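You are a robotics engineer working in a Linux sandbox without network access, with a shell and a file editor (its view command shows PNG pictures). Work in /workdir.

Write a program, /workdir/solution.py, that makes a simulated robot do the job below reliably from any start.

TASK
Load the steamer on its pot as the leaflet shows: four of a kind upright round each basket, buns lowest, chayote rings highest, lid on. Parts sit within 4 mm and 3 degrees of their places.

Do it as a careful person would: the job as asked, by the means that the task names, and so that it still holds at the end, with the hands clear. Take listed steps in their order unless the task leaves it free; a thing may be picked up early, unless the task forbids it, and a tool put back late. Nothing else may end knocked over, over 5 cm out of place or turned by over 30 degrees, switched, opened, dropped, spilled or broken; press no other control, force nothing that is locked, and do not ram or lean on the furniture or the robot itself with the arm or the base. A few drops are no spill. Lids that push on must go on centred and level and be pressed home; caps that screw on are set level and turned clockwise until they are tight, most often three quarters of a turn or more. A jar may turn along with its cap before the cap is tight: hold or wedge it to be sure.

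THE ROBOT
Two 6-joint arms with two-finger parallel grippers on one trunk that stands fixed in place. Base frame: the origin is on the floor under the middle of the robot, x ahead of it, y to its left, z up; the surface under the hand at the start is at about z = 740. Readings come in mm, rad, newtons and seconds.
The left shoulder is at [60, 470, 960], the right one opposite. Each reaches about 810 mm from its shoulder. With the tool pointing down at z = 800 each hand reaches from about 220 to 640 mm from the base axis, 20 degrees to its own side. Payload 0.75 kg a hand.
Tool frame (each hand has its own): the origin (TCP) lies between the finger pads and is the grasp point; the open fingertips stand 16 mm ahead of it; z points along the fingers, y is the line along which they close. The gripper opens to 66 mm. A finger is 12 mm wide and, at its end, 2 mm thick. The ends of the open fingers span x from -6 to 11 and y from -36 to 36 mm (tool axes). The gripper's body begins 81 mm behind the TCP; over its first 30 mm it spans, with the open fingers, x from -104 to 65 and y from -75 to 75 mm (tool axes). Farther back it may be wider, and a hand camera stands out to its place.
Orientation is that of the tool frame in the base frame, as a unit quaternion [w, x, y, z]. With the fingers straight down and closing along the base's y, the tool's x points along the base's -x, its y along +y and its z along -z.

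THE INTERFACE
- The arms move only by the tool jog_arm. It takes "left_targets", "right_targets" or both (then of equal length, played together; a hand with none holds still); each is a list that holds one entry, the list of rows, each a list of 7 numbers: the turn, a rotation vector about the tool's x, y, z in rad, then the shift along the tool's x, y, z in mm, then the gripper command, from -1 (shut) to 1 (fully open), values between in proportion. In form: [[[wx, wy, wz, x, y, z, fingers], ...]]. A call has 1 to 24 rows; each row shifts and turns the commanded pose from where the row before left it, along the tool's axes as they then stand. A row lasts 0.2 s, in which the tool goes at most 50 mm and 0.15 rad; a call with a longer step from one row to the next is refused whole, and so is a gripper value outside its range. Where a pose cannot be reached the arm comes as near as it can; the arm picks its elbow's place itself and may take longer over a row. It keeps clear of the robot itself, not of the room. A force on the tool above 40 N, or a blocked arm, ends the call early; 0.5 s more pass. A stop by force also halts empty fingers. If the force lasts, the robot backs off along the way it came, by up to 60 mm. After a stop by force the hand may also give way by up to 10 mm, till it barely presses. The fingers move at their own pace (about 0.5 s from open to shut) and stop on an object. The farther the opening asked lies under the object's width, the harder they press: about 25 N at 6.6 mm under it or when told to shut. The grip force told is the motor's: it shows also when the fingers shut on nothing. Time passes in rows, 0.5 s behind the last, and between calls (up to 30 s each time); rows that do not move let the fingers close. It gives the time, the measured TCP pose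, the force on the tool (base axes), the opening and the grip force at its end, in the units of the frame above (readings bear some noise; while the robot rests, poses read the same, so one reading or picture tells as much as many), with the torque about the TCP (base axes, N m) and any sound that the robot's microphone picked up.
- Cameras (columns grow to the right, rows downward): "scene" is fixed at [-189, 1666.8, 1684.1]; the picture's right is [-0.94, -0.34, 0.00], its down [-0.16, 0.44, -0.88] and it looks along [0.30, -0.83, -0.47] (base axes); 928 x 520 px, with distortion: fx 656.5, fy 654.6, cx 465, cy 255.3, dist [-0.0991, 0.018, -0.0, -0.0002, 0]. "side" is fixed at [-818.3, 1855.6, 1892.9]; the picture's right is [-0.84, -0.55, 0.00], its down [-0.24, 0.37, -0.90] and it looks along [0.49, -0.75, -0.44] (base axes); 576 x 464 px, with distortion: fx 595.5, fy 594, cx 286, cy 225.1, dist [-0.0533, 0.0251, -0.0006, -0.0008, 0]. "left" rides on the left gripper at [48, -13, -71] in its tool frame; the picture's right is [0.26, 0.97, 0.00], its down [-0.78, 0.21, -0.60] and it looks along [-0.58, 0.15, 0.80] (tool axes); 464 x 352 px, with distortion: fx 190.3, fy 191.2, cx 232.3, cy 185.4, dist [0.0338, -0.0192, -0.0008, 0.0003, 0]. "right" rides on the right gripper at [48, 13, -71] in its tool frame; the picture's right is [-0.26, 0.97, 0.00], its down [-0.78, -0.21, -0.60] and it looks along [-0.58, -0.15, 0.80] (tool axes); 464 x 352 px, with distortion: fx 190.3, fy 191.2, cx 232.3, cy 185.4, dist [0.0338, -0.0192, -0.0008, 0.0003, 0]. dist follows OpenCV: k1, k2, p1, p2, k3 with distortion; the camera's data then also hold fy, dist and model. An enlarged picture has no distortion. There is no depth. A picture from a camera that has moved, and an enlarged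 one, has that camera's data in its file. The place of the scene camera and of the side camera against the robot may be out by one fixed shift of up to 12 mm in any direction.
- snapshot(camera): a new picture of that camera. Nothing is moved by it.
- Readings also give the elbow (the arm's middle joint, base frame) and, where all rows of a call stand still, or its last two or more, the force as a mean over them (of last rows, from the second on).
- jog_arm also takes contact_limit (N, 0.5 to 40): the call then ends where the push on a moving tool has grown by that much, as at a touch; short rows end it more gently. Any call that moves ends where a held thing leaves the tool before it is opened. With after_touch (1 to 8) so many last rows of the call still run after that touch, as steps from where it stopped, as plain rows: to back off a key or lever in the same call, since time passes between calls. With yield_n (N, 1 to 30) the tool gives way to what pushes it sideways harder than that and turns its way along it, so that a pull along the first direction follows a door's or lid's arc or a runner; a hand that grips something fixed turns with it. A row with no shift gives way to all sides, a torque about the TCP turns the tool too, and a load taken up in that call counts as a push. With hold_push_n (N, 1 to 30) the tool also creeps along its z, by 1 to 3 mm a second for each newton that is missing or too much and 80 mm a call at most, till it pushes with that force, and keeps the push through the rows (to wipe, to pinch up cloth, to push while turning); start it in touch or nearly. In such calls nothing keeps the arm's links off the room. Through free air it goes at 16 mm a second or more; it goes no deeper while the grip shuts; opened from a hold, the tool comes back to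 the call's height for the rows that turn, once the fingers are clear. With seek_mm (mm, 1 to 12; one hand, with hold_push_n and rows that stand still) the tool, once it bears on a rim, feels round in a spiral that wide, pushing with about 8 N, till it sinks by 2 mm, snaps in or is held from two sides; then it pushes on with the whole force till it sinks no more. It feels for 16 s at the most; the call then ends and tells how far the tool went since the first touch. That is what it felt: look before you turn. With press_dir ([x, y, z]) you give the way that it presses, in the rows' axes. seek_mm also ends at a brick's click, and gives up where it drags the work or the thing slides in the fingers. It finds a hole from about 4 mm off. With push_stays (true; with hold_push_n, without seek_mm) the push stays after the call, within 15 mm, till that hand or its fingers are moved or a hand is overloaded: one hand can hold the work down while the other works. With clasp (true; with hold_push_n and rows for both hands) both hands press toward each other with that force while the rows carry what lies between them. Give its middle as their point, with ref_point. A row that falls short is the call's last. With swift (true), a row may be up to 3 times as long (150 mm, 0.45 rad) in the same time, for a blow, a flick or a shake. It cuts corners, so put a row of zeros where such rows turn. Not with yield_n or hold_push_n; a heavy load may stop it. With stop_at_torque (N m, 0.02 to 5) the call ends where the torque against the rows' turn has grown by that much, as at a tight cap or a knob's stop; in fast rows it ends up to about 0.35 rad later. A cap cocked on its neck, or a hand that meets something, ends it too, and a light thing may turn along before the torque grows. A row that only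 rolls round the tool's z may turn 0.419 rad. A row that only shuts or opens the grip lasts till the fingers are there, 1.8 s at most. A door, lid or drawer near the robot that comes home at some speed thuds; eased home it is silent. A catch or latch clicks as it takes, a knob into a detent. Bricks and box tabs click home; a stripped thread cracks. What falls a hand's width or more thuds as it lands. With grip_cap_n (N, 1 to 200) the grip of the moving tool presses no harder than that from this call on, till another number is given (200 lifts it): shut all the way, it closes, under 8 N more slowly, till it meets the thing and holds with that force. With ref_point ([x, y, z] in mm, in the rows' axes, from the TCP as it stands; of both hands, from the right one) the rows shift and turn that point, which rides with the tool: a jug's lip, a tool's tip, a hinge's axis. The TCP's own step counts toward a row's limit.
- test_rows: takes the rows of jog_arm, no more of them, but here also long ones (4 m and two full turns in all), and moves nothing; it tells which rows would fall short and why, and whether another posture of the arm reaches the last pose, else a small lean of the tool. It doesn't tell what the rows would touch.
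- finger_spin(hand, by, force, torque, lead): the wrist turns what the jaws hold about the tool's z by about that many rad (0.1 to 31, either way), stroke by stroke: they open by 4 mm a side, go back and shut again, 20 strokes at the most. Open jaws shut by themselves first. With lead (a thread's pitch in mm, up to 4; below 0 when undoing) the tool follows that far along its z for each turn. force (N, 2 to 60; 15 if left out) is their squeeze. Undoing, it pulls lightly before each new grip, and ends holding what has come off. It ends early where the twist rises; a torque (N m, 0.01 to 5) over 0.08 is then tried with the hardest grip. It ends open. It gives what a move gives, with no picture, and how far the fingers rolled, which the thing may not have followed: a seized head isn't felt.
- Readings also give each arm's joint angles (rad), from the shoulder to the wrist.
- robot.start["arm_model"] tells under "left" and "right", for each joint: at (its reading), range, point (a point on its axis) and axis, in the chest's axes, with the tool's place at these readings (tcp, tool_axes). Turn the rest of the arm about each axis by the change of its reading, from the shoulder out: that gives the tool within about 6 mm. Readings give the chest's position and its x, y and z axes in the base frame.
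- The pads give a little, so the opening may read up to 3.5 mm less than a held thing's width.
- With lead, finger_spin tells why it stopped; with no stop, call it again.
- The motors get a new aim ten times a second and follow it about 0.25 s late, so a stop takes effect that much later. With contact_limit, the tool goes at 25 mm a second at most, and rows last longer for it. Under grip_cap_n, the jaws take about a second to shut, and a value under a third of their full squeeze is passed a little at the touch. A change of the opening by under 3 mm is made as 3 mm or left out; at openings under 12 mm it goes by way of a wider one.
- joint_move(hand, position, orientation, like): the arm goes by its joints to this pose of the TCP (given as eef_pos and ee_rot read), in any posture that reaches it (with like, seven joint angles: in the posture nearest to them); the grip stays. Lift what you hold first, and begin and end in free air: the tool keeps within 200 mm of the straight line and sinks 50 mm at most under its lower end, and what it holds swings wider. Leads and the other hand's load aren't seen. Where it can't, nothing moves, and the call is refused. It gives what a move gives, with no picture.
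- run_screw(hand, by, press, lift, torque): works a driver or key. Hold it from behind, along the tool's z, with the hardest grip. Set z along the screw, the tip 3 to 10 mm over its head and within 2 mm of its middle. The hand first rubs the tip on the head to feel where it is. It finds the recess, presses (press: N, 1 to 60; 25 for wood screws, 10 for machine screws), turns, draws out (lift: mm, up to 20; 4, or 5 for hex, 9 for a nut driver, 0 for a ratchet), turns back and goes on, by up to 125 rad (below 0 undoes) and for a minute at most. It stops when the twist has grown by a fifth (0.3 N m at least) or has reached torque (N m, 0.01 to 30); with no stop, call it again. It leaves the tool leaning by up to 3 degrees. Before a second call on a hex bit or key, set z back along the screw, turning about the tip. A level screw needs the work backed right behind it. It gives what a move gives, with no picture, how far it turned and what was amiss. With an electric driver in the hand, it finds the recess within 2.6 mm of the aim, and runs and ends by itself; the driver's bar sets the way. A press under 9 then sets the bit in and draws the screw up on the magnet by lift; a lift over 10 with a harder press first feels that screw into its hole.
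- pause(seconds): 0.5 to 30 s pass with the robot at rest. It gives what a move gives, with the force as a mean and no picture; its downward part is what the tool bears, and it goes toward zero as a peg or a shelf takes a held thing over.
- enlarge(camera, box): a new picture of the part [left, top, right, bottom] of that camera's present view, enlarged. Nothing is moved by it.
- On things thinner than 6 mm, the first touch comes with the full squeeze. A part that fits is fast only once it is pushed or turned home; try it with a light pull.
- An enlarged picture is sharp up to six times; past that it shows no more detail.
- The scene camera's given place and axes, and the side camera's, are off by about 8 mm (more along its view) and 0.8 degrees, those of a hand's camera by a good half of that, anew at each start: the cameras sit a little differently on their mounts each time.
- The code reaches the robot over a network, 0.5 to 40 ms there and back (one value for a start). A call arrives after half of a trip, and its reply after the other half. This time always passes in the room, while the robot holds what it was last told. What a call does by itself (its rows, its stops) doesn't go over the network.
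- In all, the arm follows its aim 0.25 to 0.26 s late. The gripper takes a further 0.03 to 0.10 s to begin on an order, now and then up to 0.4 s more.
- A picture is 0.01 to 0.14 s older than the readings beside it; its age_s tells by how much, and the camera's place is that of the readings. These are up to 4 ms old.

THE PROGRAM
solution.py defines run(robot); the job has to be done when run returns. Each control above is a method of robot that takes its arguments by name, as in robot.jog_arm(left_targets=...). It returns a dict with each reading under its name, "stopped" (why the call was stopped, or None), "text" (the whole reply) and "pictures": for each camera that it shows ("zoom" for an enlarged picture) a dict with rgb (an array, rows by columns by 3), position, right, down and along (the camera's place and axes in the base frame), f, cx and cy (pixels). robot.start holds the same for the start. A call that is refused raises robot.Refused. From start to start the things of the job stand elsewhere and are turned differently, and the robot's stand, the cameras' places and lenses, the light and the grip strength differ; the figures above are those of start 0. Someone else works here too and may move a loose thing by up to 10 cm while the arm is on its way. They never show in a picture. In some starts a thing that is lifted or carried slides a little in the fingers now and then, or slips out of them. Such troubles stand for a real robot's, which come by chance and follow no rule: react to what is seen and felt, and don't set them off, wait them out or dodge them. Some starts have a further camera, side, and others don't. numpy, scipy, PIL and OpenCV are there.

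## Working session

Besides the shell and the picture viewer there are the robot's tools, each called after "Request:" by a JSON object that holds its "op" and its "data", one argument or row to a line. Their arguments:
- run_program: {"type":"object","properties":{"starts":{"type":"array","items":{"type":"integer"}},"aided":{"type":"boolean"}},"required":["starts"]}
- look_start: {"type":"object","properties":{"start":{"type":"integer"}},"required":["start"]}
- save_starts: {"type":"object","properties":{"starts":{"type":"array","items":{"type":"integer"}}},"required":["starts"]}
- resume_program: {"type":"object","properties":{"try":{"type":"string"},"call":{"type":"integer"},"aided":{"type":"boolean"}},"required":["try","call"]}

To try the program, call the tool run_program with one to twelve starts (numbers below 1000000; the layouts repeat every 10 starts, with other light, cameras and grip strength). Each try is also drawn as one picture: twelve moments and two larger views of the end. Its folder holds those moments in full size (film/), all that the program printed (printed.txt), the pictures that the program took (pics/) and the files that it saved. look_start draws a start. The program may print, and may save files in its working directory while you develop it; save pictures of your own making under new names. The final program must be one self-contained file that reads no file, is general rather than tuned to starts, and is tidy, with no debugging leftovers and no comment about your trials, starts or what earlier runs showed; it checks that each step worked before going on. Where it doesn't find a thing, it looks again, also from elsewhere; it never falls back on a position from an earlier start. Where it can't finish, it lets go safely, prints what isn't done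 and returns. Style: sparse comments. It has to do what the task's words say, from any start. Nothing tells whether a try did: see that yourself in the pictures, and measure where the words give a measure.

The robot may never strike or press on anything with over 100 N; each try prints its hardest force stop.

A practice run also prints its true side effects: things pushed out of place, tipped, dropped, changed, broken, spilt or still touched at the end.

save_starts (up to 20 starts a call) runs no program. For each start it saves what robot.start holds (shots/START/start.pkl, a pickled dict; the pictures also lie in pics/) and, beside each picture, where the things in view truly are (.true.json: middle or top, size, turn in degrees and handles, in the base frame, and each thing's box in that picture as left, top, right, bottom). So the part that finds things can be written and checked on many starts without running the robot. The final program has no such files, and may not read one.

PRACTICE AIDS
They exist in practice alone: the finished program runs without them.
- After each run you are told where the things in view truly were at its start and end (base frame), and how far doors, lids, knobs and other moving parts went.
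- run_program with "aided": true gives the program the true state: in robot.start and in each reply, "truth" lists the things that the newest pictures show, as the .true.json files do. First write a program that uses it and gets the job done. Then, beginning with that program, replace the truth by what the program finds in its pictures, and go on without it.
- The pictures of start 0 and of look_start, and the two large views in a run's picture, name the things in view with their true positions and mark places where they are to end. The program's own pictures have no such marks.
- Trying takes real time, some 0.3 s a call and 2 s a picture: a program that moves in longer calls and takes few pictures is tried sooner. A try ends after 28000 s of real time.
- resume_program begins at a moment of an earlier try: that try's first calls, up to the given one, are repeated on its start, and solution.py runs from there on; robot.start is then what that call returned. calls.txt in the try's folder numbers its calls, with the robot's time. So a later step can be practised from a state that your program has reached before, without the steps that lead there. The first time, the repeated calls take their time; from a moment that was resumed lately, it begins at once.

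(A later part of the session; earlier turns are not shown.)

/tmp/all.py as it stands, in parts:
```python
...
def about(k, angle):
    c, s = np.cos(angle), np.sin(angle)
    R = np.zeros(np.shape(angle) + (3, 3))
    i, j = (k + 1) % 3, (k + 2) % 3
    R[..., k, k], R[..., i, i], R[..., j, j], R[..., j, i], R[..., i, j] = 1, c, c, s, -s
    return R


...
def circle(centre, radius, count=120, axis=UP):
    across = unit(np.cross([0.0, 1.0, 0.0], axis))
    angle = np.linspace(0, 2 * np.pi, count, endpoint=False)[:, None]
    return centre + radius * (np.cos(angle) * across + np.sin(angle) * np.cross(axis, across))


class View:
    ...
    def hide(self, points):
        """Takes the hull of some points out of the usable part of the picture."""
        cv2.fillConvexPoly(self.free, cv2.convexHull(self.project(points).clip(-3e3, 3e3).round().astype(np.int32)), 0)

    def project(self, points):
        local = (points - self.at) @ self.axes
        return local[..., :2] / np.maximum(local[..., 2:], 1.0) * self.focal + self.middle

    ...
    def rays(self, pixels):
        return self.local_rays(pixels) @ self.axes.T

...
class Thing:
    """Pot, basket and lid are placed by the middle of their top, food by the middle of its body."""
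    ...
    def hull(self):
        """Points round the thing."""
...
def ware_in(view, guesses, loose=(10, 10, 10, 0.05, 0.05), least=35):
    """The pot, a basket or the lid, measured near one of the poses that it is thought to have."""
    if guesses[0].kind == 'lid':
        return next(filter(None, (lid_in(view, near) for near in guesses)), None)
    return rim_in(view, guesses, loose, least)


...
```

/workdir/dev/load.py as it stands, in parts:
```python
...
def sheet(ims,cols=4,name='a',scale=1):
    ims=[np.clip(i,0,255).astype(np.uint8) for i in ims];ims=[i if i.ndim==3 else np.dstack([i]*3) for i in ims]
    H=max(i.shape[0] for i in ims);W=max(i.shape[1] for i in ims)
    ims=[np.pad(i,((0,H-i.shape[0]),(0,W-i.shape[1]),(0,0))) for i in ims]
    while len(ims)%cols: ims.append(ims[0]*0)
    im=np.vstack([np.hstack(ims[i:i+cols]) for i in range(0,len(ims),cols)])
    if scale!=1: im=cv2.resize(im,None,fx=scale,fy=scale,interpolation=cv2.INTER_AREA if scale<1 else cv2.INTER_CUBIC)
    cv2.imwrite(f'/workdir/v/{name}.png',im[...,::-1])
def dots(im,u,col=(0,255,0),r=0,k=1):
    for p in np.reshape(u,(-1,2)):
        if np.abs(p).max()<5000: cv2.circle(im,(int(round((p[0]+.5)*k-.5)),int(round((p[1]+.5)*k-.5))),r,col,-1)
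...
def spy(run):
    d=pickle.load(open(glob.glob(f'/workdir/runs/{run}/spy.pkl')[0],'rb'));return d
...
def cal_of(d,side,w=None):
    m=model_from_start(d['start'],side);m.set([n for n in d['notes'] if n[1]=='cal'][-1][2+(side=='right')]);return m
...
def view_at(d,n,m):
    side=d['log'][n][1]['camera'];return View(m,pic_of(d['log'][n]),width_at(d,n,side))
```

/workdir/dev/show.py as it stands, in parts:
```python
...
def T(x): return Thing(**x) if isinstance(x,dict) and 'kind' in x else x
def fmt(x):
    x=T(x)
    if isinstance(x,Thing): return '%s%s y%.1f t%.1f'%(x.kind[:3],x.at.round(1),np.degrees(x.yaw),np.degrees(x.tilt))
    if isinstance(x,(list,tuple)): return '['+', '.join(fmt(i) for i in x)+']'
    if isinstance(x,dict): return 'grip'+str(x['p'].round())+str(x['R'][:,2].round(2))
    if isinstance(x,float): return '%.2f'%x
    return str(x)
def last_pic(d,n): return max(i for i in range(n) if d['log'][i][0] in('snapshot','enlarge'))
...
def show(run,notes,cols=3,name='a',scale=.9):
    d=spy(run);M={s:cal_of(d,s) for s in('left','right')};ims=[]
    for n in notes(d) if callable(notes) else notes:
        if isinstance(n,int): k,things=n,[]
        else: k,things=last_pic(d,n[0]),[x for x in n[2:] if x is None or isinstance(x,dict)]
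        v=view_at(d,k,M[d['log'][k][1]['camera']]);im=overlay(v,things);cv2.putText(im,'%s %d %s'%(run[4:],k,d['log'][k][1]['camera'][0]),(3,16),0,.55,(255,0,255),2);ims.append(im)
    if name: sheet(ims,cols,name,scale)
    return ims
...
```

```bash
cd /workdir; python3 dev/show.py 021_start100 100 170 | cut -c1-170; python3 dev/show.py 021_start107 1380 1460 | cut -c1-200; cat > /tmp/y6.py <<'E'
exec(open('/workdir/dev/show.py').read().split("if __name__")[0])
_f=fit_rim;got=[]
def fit_rim(*a,**k):
    r=_f(*a,**k);got.append(r);return r
ims=[]
for a in sys.argv[1:]:
    run,k0=a.split(':');k0=int(k0);d=spy(run);k=last_pic(d,k0);side=d['log'][k][1]['camera'];m=cal_of(d,side);v=view_at(d,k,m)
    top=T([n for n in d['notes'] if n[1]=='watch' and n[0]<k0][-1][3]);h=[n for n in d['notes'] if n[1]=='hand' and n[0]==k0]
    if h: v.hide(T(h[0][3] or h[0][2]).hull())
    got.clear();s=ware_in(v,[Thing('basket',top.at,about(2,top.yaw))],(6,6,2,.003,.003),22)
    print(fmt(top),fmt(s),[(r[0].round(1),'%.2f'%r[2][0].share,len(r[2][0].rays)) for r in got if r])
    im=(v.rgb*(.6+.4*v.free[...,None])).clip(0,255).astype(np.uint8);im=cv2.resize(im,None,fx=2,fy=2,interpolation=cv2.INTER_CUBIC)
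    r=got[0];dots(im,v.project(circle(r[0],72.2,120)),(255,0,0),1,2);dots(im,r[2][0].rays[:,:2]*v.focal+v.middle,(0,255,0),1,2);ims.append(im)
sheet(ims,2,'a',.7)
E
python3 /tmp/y6.py 021_start100:140 021_start100:164 021_start100:215 021_start100:652
```

```text
102 step [-0.63 -0.69  0.74] [2.30, -2.00, 0.00]
103 step [ 0.6   0.34 -0.87] [1.80, -2.30, 0.00]
104 watch bas[452.1  77.3 863.5] y-10.7 t1.7 bas[452.4  77.  863.5] y-10.6 t1.5 pot[453.5  79.1 810.7] y169.4 t0.0
104 in [-0.37 -0.81  4.84] [-1.17 -0.63 -0.  ] 1.54
107 watch bas[452.4  77.  863.5] y-10.6 t1.5 bas[453.2  78.7 857.9] y-10.6 t0.1 pot[453.5  79.1 810.7] y169.4 t0.0
107 done basket [-0.25 -0.39 -0.77] 0.13 0.05
109 examine right bun[ 269.7 -221.1  762.8] y0.0 t0.0 bun[ 270.3 -221.9  764. ] y0.2 t6.9
110 aside right bun[ 270.3 -221.9  764. ] y0.0 t0.0 [273.2   -1.03 740.  ] 7.64 [0. 0. 0.]
113 hover right bun[ 270.3 -221.9  764. ] y0.0 t0.0 bun[ 269.8 -221.4  764. ] y0.0 t1.9
115 down [ 0.65  0.81 -1.3 ]
116 shut bun 28.40
121 hand bun[274.1   0.8 804.5] y60.0 t1.3 bun[273.8   0.4 803.9] y0.0 t1.9 [0.49 0.02 0.53]
128 examine left bun[273.4  -1.8 754.8] y0.0 t0.0 bun[274.5  -3.  753.5] y-0.0 t4.8
129 direct left bun[274.5  -3.  753.5] y0.0 t0.0 1 [7.19, False, 0.17]
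132 hover left bun[274.5  -3.  753.5] y0.0 t0.0 bun[274.2  -3.4 753.6] y0.0 t4.0
136 down [ 0.17  0.88 -0.01]
137 shut bun 29.20
140 hand bun[475.1  48.1 881.2] y-54.7 t1.5 bun[475.1  48.1 880.9] y0.1 t5.5 [0.06 0.   0.3 ]
140 T 140 the steamer is not where it was
150 check []
152 examine left bun[274.5  -3.7 755.1] y-0.3 t0.7 bun[273.5  -5.3 754. ] y0.1 t3.4
153 direct left bun[273.5  -5.3 754. ] y0.0 t0.0 1 [7.19, False, 0.17]
155 hover left bun[273.5  -5.3 754. ] y0.0 t0.0 bun[275.   -5.5 754. ] y0.0 t3.8
159 down [-0.56 -0.38  0.49]
160 shut bun 32.40
164 hand bun[474.7  49.2 880.7] y-54.6 t0.9 bun[474.7  49.2 880.3] y0.1 t5.3 [0.02 0.04 0.37]
164 T 164 the steamer is not where it was
1380 hover left dum[358.1 130.9 878.5] y2.6 t27.3 dum[360.7 127.3 878.4] y0.1 t10.0
1382 down [ 0.07 -0.58 -0.03]
1383 shut dumpling 28.40
1387 hand dum[255.2   3.2 807.9] y155.1 t3.0 dum[254.9   6.4 808.9] y1.6 t41.7 [-3.35  0.01  0.15]
1394 aside left dum[351.   74.2 878.3] y0.5 t19.4 [364.11 -81.37 750.  ] 2.32 [-30.   -15.     7.13]
1397 hover left dum[351.   74.2 878.3] y0.5 t19.4 dum[353.9  77.1 878.1] y7.6 t56.2
1397 T 1397 a dumpling is not where it was
1397 aside left dum[351.   74.2 878.3] y0.5 t19.4 [364.11 -81.37 750.  ] 2.35 [-30.   -15.     7.13]
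1399 hover left dum[351.   74.2 878.3] y0.5 t19.4 dum[355.6  76.7 878.2] y-1.9 t21.4
1406 down [ 0.7  -0.78  0.34]
1407 shut dumpling 25.70
1413 hand dum[362.1 -83.2 815.2] y125.8 t6.9 dum[364.9 -85.9 815.3] y0.1 t5.1 [ 3.72 -0.01  0.87]
1420 examine left dum[255.1   4.  756. ] y0.0 t0.0 dum[255.4   4.2 755.5] y0.0 t1.9
1421 direct left dum[255.4   4.2 755.5] y0.0 t0.0 0 [7.64, False, 0.00]
1425 hover left dum[255.4   4.2 755.5] y0.0 t0.0 dum[254.    4.8 755.2] y0.6 t12.4
1429 down [-0.33 -0.25 -0.85]
1430 shut dumpling 27.50
1436 hand dum[354.7  76.3 932.9] y-129.9 t1.4 dum[353.6  75.6 932.8] y-0.0 t2.1 [1.34 0.15 0.08]
1436 rim [ 0.3   0.44 -0.56]
1438 slot left 0 [-0.25 -0.23 -1.05] [0.25 0.23 1.85]
1441 left dum[355.4  76.9 878.3] y0.0 t0.0 False [ 0.74  1.4  -0.04]
1444 examine right dum[364.3 -82.6 766. ] y0.0 t0.0 dum[357.8 -76.2 766.2] y0.0 t3.0
1445 direct left dum[357.8 -76.2 766.2] y0.0 t0.0 3 [7.07, False, 0.26]
1448 hover left dum[357.8 -76.2 766.2] y0.0 t0.0 dum[357.3 -75.8 766. ] y0.0 t1.0
1450 down [-0.12 -0.86  0.09]
1451 shut dumpling 26.20
1455 hand dum[359.6 129.2 927.8] y160.1 t0.2 dum[359.3 132.3 928.2] y0.0 t3.4 [-3.19 -0.21  0.47]
1455 rim [-0.15 -0.39 -0.45]
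1459 slot left 3 [ 0.33 -0.55 -0.05] [-0.33  0.55  0.85]
bas[453.2  78.7 857.9] y-10.6 t0.1 None [(array([452.9,  77.6, 858.1]), '1.00', 22), (array([452.9,  77.6, 858.1]), '1.00', 22)]
bas[453.2  78.7 857.9] y-10.6 t0.1 None [(array([452.9,  77.8, 858. ]), '0.95', 20), (array([452.9,  77.8, 858. ]), '0.95', 20)]
bas[453.2  78.7 857.9] y-10.6 t0.1 None [(array([452.9,  77.6, 857.7]), '0.95', 21), (array([452.9,  77.6, 857.7]), '0.95', 21)]
bas[453.2  78.7 857.9] y-10.6 t0.1 None [(array([452.3,  76.9, 858.2]), '0.94', 17), (array([452.3,  76.9, 858.2]), '0.94', 17)]
```

View /workdir/v/a.png

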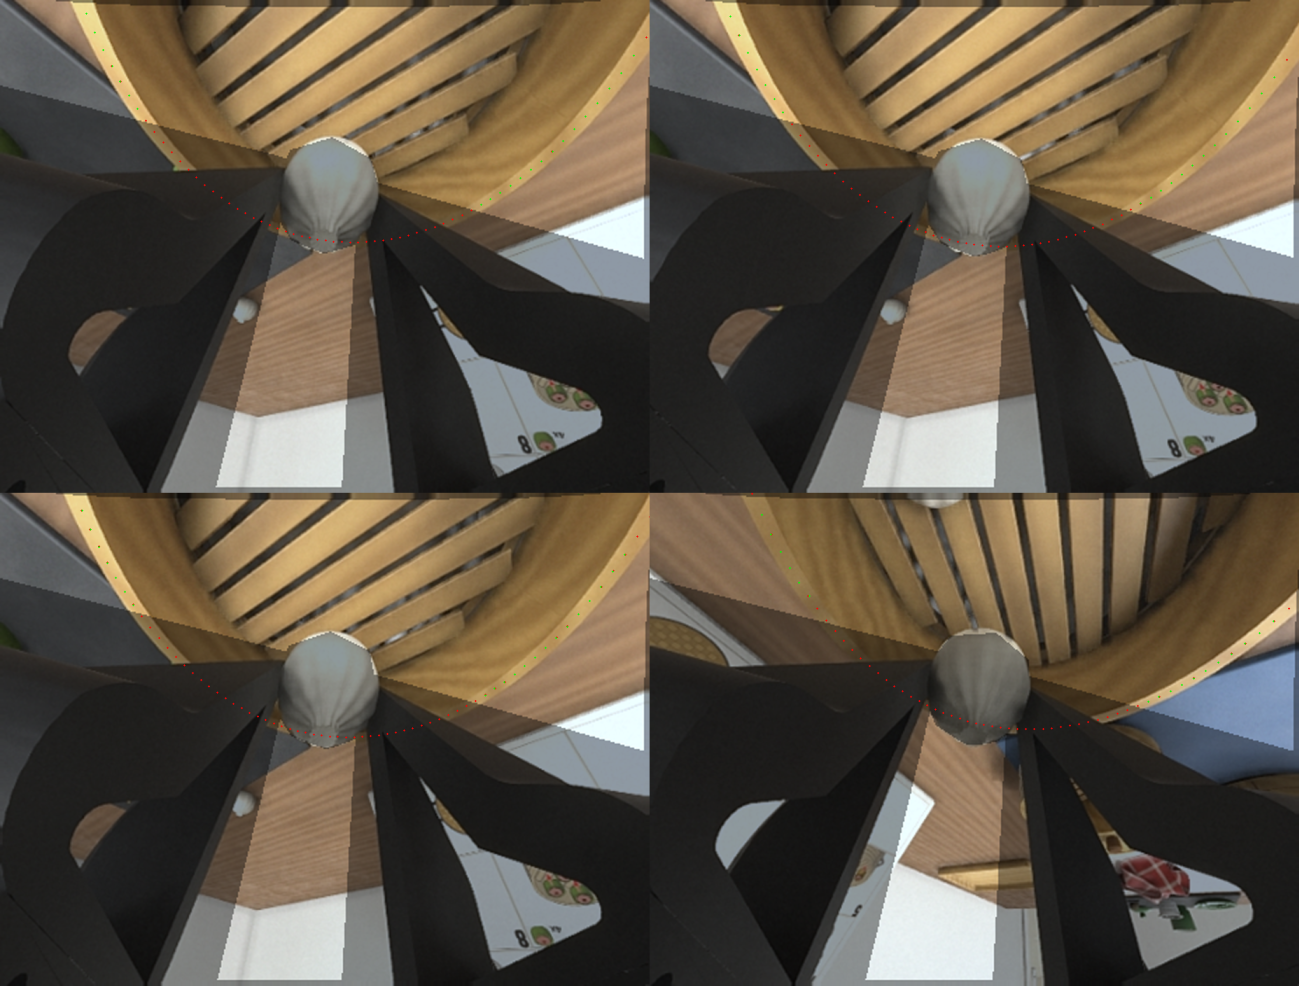

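```bash
cd /workdir; wc -l src/*.py; cat src/h_food.py
```

```text
   216 src/a_geo.py
   230 src/b_view.py
   176 src/c_a_ware.py
   226 src/c_b_food.py
    91 src/d_calib.py
   327 src/e_arm.py
   316 src/f_scene.py
   306 src/g_ware.py
   269 src/h_food.py
   130 src/i_job.py
  2287 total


# ---------------------------------------------------------------- serving the food

LEANS, ASLANT = degrees(-45, 60, 5), 0.22
HAND_AXES = tool_axes(*np.meshgrid(degrees(0, 355, 5), LEANS, indexing='ij'))
DROPS = np.array([0.8, 3.0, 6.0, 10.0])


def opening_for(piece):
    return FOODS[piece.kind].width + (7.5 if piece.tilt < ASLANT else 15)


def pads_on(piece):
    """Where the middle of the finger pads is to be."""
    grip, axis = FOODS[piece.kind].grip, piece.axes[:, 2]
    return piece.at + min(grip, grip * max(axis[2], 0)) * axis + 2 * (piece.tilt > ASLANT) * UP


@dataclass
class Options:
    """Poses of a hand and their ratings; on a grid, the hand's lean runs along the last axis of these."""
    rating: np.ndarray
    p: np.ndarray
    R: np.ndarray

    def __getitem__(self, which):
        return Options(self.rating[which], self.p[which], np.broadcast_to(self.R, self.p.shape + (3,))[which])

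    def best_by_lean(self):
        leans = np.arange(len(LEANS))
        return self[np.unravel_index(self.rating.reshape(-1, len(leans)).argmax(0), self.rating.shape[:-1]) + (leans,)]


@dataclass
class Turn:
    """A way to take a piece and put it down; slant is the angle that is left to the axis aimed at."""
    rating: float
    slant: float = np.pi
    arm: Arm = None
    taking: Options = None
    setting: Options = None


class Server(Stacker):
    """Either hand serves; food that it cannot reach is handed on by way of the table."""

    def slots(self, kind):
        pot, top = self.stack[0], self.stack[-1]
        middle = at_height((pot.at + top.at) / 2, top.at[2] - BASKET_DEPTH + FOODS[kind].foot)
        return middle + SLOT_RADIUS * heading(pot.yaw + degrees(45, 315, 90))

    def misfit(self, piece, kind):
        return norm(self.slots(kind) - piece.at).min() + 100 * (piece.kind != kind or piece.tilt > ASLANT)

    def basket_posts(self, pieces, but):
        top = self.stack[-1].at
        return [Post(top, *BASKET_BAND, top[2] - BASKET_DEPTH)] + [posts_of(piece)[0] for piece in pieces if piece is not but]

    def ways_to_take(self, arm, piece):
        p, axis, penalty = pads_on(piece) - HAND_AXES @ PAD, piece.axes[:, 2], 0
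        ground = piece.at[2] - FOODS[piece.kind].extent(-axis[2:])[0]
        if piece in self.served:
            aside, up = (part[:, None, None, None] for part in grid((0, -3.5, 3.5), (0, 3)))
            p = p + aside * np.cross(HAND_AXES[..., 1], UP) + up * UP
            posts, penalty = self.basket_posts(self.served, piece), 0.4 * (np.abs(aside) + up)[..., 0]
        else:
            posts = self.posts(piece)
            if not ((self.room > 24) & (self.ground[:, 2] < MAT) & (apart(self.ground, piece.at) < 8)).any():
                ground = max(ground, MAT)
                p = p + max(MAT + 7 - pads_on(piece)[2], 0) * UP
        skew = np.abs(np.sin(2 * np.arcsin((HAND_AXES[..., 1] @ axis).clip(-1, 1))))
        rating = ease(arm, p, np.broadcast_to(HAND_AXES, p.shape + (3,)), opening_for(piece), posts, [], 50, ground)
        return Options(self.vary(rating - (4 if piece.kind == 'bun' else 9) * skew - penalty), p, HAND_AXES)

    def ways_to_set(self, arm, piece, posts):
        """For each lean, the best pose that lets go of a piece a little over where it is to stand."""
        p = pads_on(piece) + DROPS[:, None, None, None] * UP - HAND_AXES @ PAD
        rating = ease(arm, p, np.broadcast_to(HAND_AXES, p.shape + (3,)), opening_for(piece), posts, [], 50, piece.at[2] - FOODS[piece.kind].foot)
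        return Options(rating - 0.8 * (DROPS - DROPS[0])[:, None, None], p, HAND_AXES).best_by_lean()

    def slot_ratings(self, kind):
        """How well each arm can fill each slot when the other three are full."""
        pieces = [Thing(kind, slot, np.eye(3)) for slot in self.slots(kind)]
        return np.array([[self.ways_to_set(arm, piece, self.basket_posts(pieces, piece)).rating.max() for piece in pieces]
                         for arm in self.arms])

    def spare_spots(self, piece):
        """Free places to put a piece down, beginning with the one that both hands reach best."""
        points = self.ground
        cost = np.max([apart(points, arm.shoulder) for arm in self.arms], 0) + 1e3 * ((points[:, 0] < 225) | (self.room < 28))
        cost += 6 * (55 - self.room).clip(0) + 4 * (160 - apart(points, self.stack[0].at)).clip(0)
        for thing in self.loose:
            if thing is not piece:
                cost += 12 * ((75 if thing.kind in FOODS else 135) - apart(points, thing.at)).clip(0)
        spots = []
        while len(spots) < 5 and cost.min() < 1000:
            spots.append(points[cost.argmin()])
            cost += 1e3 * (apart(points, spots[-1]) < 75)
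        if not spots:
            raise Trouble('there is no room to put food down')
        return spots

    def examine_food(self, piece):
        """Measures a loose piece from the side, and from another side too if it lies askew."""
        arm, eyes, views = self.nearer_arm(piece.at + [0, 50, 0]), [], []
        for _ in range(3):
            self.aim_at(arm, piece.at, 160, 0.9, eyes)
            view = arm.look_closely(surroundings(piece))
            eyes.append(view.at)
            seen = food_in(views + [view], piece, 18, np.diag([0.02, 0.02, 0.15]), 10)
            self.log('examine', arm.side, piece, seen)
            if not seen:
                views.clear()
                self.seek(piece, lambda: self.notice_food(arm.look(), piece.at, 160))
                continue
            piece.at, piece.axes, kind = seen.at, seen.axes, kind_of(view, seen)
            if kind != piece.kind:
                piece.kind = kind
                raise Trouble(f'a {kind} was taken for something else')
            if piece.tilt < 0.15 or views:
                piece.axes = piece.axes if piece.tilt > ASLANT else np.eye(3)
                return self.notice_food(arm.look(), piece.at, 120, piece)
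            views.append(view)
        if not views:
            self.phantoms.append(piece.at)
            self.lose(piece, 'is not where it was')

    def look_past(self, arm):
        """A view past the held piece, whose place between the fingers is measured on the way."""
        piece, R, view = arm.holding(), arm.pose()[1], arm.look()
        seen = food_in([view], piece, 8, R.T * [[0.05], [3.0], [1.5]], 300, 0.45)
        self.log('hand', piece, seen, None if not seen else (seen.at - piece.at) @ R)
        if seen and norm(seen.at - piece.at) < 10:
            piece.at = seen.at
            arm.hold(piece)
        view.hide(piece.hull())
        return view

    def best_turn(self, piece, axis, settings):
        """The way that brings a piece nearest to an axis, given each arm's ways to put it down."""
        best, topples = Turn(-np.inf), FOODS[piece.kind].topples
        for arm, setting in zip(self.arms, settings):
            taking = self.ways_to_take(arm, piece)
            taking, setting = taking[taking.rating > -4], setting[setting.rating > -6]
            if taking.rating.size and setting.rating.size:
                slant = np.arccos((piece.axes[:, 2] @ taking.R @ (axis @ setting.R).T).clip(-1, 1))
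                rating = joint_rating(taking.rating[:, None], setting.rating) - 12 * slant - 25 * ramp(slant, topples - 0.3, topples + 0.05)
                i, j = np.unravel_index(rating.argmax(), rating.shape)
                if rating[i, j] > best.rating:
                    best = Turn(rating[i, j], slant[i, j], arm, taking[i], setting[j])
        return best

    def plan_aside(self, piece, spot):
        """Stands a piece up if one move can, and else lays it down pointing the way from which one move can."""
        food = FOODS[piece.kind]
        upright = [self.ways_to_set(arm, Thing(piece.kind, spot + food.foot * UP, np.eye(3)), self.posts(piece)) for arm in self.arms]
        direct = self.best_turn(piece, UP, upright)
        if direct.rating > -5 or piece.tilt < food.topples:
            return direct
        loose, self.loose = self.loose, [thing for thing in self.loose if thing is not piece]
        try:
            at = spot + food.extent(-np.cos([food.lies]))[0] * UP
            lying = [Thing(piece.kind, at, about(2, yaw) @ about(1, food.lies)) for yaw in degrees(0, 330, 30)]
            rating, goal = max(((self.best_turn(goal, UP, upright).rating, goal) for goal in lying), key=lambda pair: pair[0])
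            settings = [self.ways_to_take(arm, goal) for arm in self.arms]
        finally:
            self.loose = loose
        detour = self.best_turn(piece, goal.axes[:, 2], settings)
        detour.rating = min(rating, detour.rating + 15) - 10
        return max(direct, detour, key=lambda plan: plan.rating)

    def set_aside(self, piece):
        """Puts a piece down between the hands, as nearly upright as it can be turned."""
        food, opening, plans = FOODS[piece.kind], opening_for(piece), []
        for spot in self.spare_spots(piece):
            plans.append((self.plan_aside(piece, spot), spot))
            if plans[-1][0].rating > -5:
                break
        plan, spot = max(plans, key=lambda pair: pair[0].rating)
        if not plan.arm:
            raise Trouble(f'no grip was found for a {piece.kind}')
        arm, R = plan.arm, plan.setting.R
        self.log('aside', arm.side, piece, spot, plan.rating, np.degrees([np.arcsin(-plan.taking.R[2, 0]), np.arcsin(-R[2, 0]), plan.slant]))
        self.take(arm, piece, plan.taking.p, plan.taking.R, opening, 50)
        arm.rise(60)
        self.move(arm, plan.setting.p + 50 * UP, R, 0.8)
        self.notice_food(self.look_past(arm), spot, 70)
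        if any(apart(thing.at, spot) < 48 for thing in self.loose):
            raise Trouble('the place for putting food down is taken')
        p = spot + (food.extent(-piece.axes[2:, 2])[0] + DROPS[0]) * UP - R @ arm.grip.point
        arm.lower(at_height(p, max(p[2], plan.setting.p[2] - 1)), R, arm.grip.point, 3, 1.5, 2)
        self.leave(arm, opening, 50, self.loose)
        piece.at, piece.axes = at_height(piece.at, spot[2] + food.foot), np.eye(3)

    def set_in_slot(self, arm, index, p, R):
        """Lowers the held piece to its slot, correcting the pose p, R by sight, and measures it there."""
        piece = arm.held
        lift = (p + R @ PAD - self.slots(piece.kind)[index])[2] - FOODS[piece.kind].grip
        self.move(arm, p + 50 * UP, R, 0.8)
        before = self.stack[-1].at
        if not self.track_stack(self.look_past(arm)):
            self.unsure = True
            raise Trouble('the steamer is not where it was')
        self.log('rim', self.stack[-1].at - before)
        slot = self.slots(piece.kind)[index]
        miss = arm.lower(slot + lift * UP - R @ arm.grip.point, R, arm.grip.point, 0.8, 1.5, 1.0)
        self.log('slot', arm.side, index, miss, arm.holding().at - slot)
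        if norm(miss) > 5:
            raise Trouble(f'a {piece.kind} did not get down into the basket')
        self.leave(arm, opening_for(piece), 50, self.served)
        piece.at, piece.axes = at_height(piece.at, slot[2]), np.eye(3)
        view = arm.look()
        self.track_stack(view)
        self.unsure = not self.measure_served(view, piece)
        self.log('left', piece, self.unsure, piece.at - self.slots(piece.kind)[index])

    def measure_served(self, view, piece):
        """Measures a piece in the top basket; tells whether it was seen."""
        level = self.stack[-1].at[2] - BASKET_DEPTH + FOODS[piece.kind].foot
        seen = food_in([view], Thing(piece.kind, at_height(piece.at, level), np.eye(3)), 12, np.diag([0.02, 0.02, 2.0]), 60, 0.55)
        if seen:
            piece.at, piece.axes = seen.at, seen.axes if seen.tilt > 1.5 * ASLANT else np.eye(3)
        return seen is not None

    def check_basket(self):
        """Looks into the top basket and notes what lies there."""
        top = self.stack[-1]
        arm = self.nearer_arm(top.at)
        self.aim_at(arm, top.at - 20 * UP, 200, 1.45)
        view = arm.look_closely(circle(top.at, 90))
        if not self.track_stack(view):
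            self.find_stack()
            raise Trouble('the steamer has been moved')
        found = []
        for piece in self.served + spot_food(view, top.at - 25 * UP, 100):
            if (all(apart(piece.at, other.at) > 24 for other in found) and apart(piece.at, top.at) < 62
                    and self.measure_served(view, piece) and all(apart(piece.at, other.at) > 24 for other in found)):
                piece.kind = piece.kind if piece in self.served else kind_of(view, piece)
                found.append(piece)
        self.log('check', [self.misfit(piece, piece.kind) for piece in found], *found)
        if len(found) < len(self.served) and not self.setbacks:
            raise Trouble('not all the food was seen in the basket')
        self.served[:], self.unsure = found, False

    def serve(self, kind, piece):
        """Takes a piece to a slot if one hand can do that well, and else to the table between the hands."""
        slots, ratings = self.slots(kind), self.slot_ratings(kind)
        free = [i for i in range(4) if all(apart(other.at, slots[i]) > 33 for other in self.served if other is not piece)]
        if piece.kind != kind or piece.tilt > ASLANT or not free:
            return self.set_aside(piece)
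        index = min(free, key=lambda i: ratings[:, i].max() - 100 * (apart(piece.at, slots[i]) < 15))
        direct = piece in self.served or apart(piece.at, self.spare_spots(piece)[0]) < 25
        plans = []
        for arm, able in zip(self.arms, ratings[:, index]):
            if direct or able > ratings[:, index].max() - 1:
                taking = self.ways_to_take(arm, piece).best_by_lean()
                setting = self.ways_to_set(arm, Thing(kind, slots[index], np.eye(3)), self.basket_posts(self.served, piece))
                rating = joint_rating(taking.rating, setting.rating)
                i = rating.argmax()
                if min(taking.rating[i], setting.rating[i]) > (-5 if direct else min(able - 1.5, 2)):
                    plans.append((rating[i], arm, taking[i], setting[i]))
        if not plans or self.setbacks > 1 and not direct:
            return self.set_aside(piece)
        rating, arm, taking, setting = max(plans, key=lambda plan: plan[0])
        self.log('direct', arm.side, piece, index, [rating, piece in self.served, np.arcsin(-setting.R[2, 0])])
        self.take(arm, piece, taking.p, taking.R, opening_for(piece), 50)
        arm.rise(60)
        self.set_in_slot(arm, index, setting.p, setting.R)
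```

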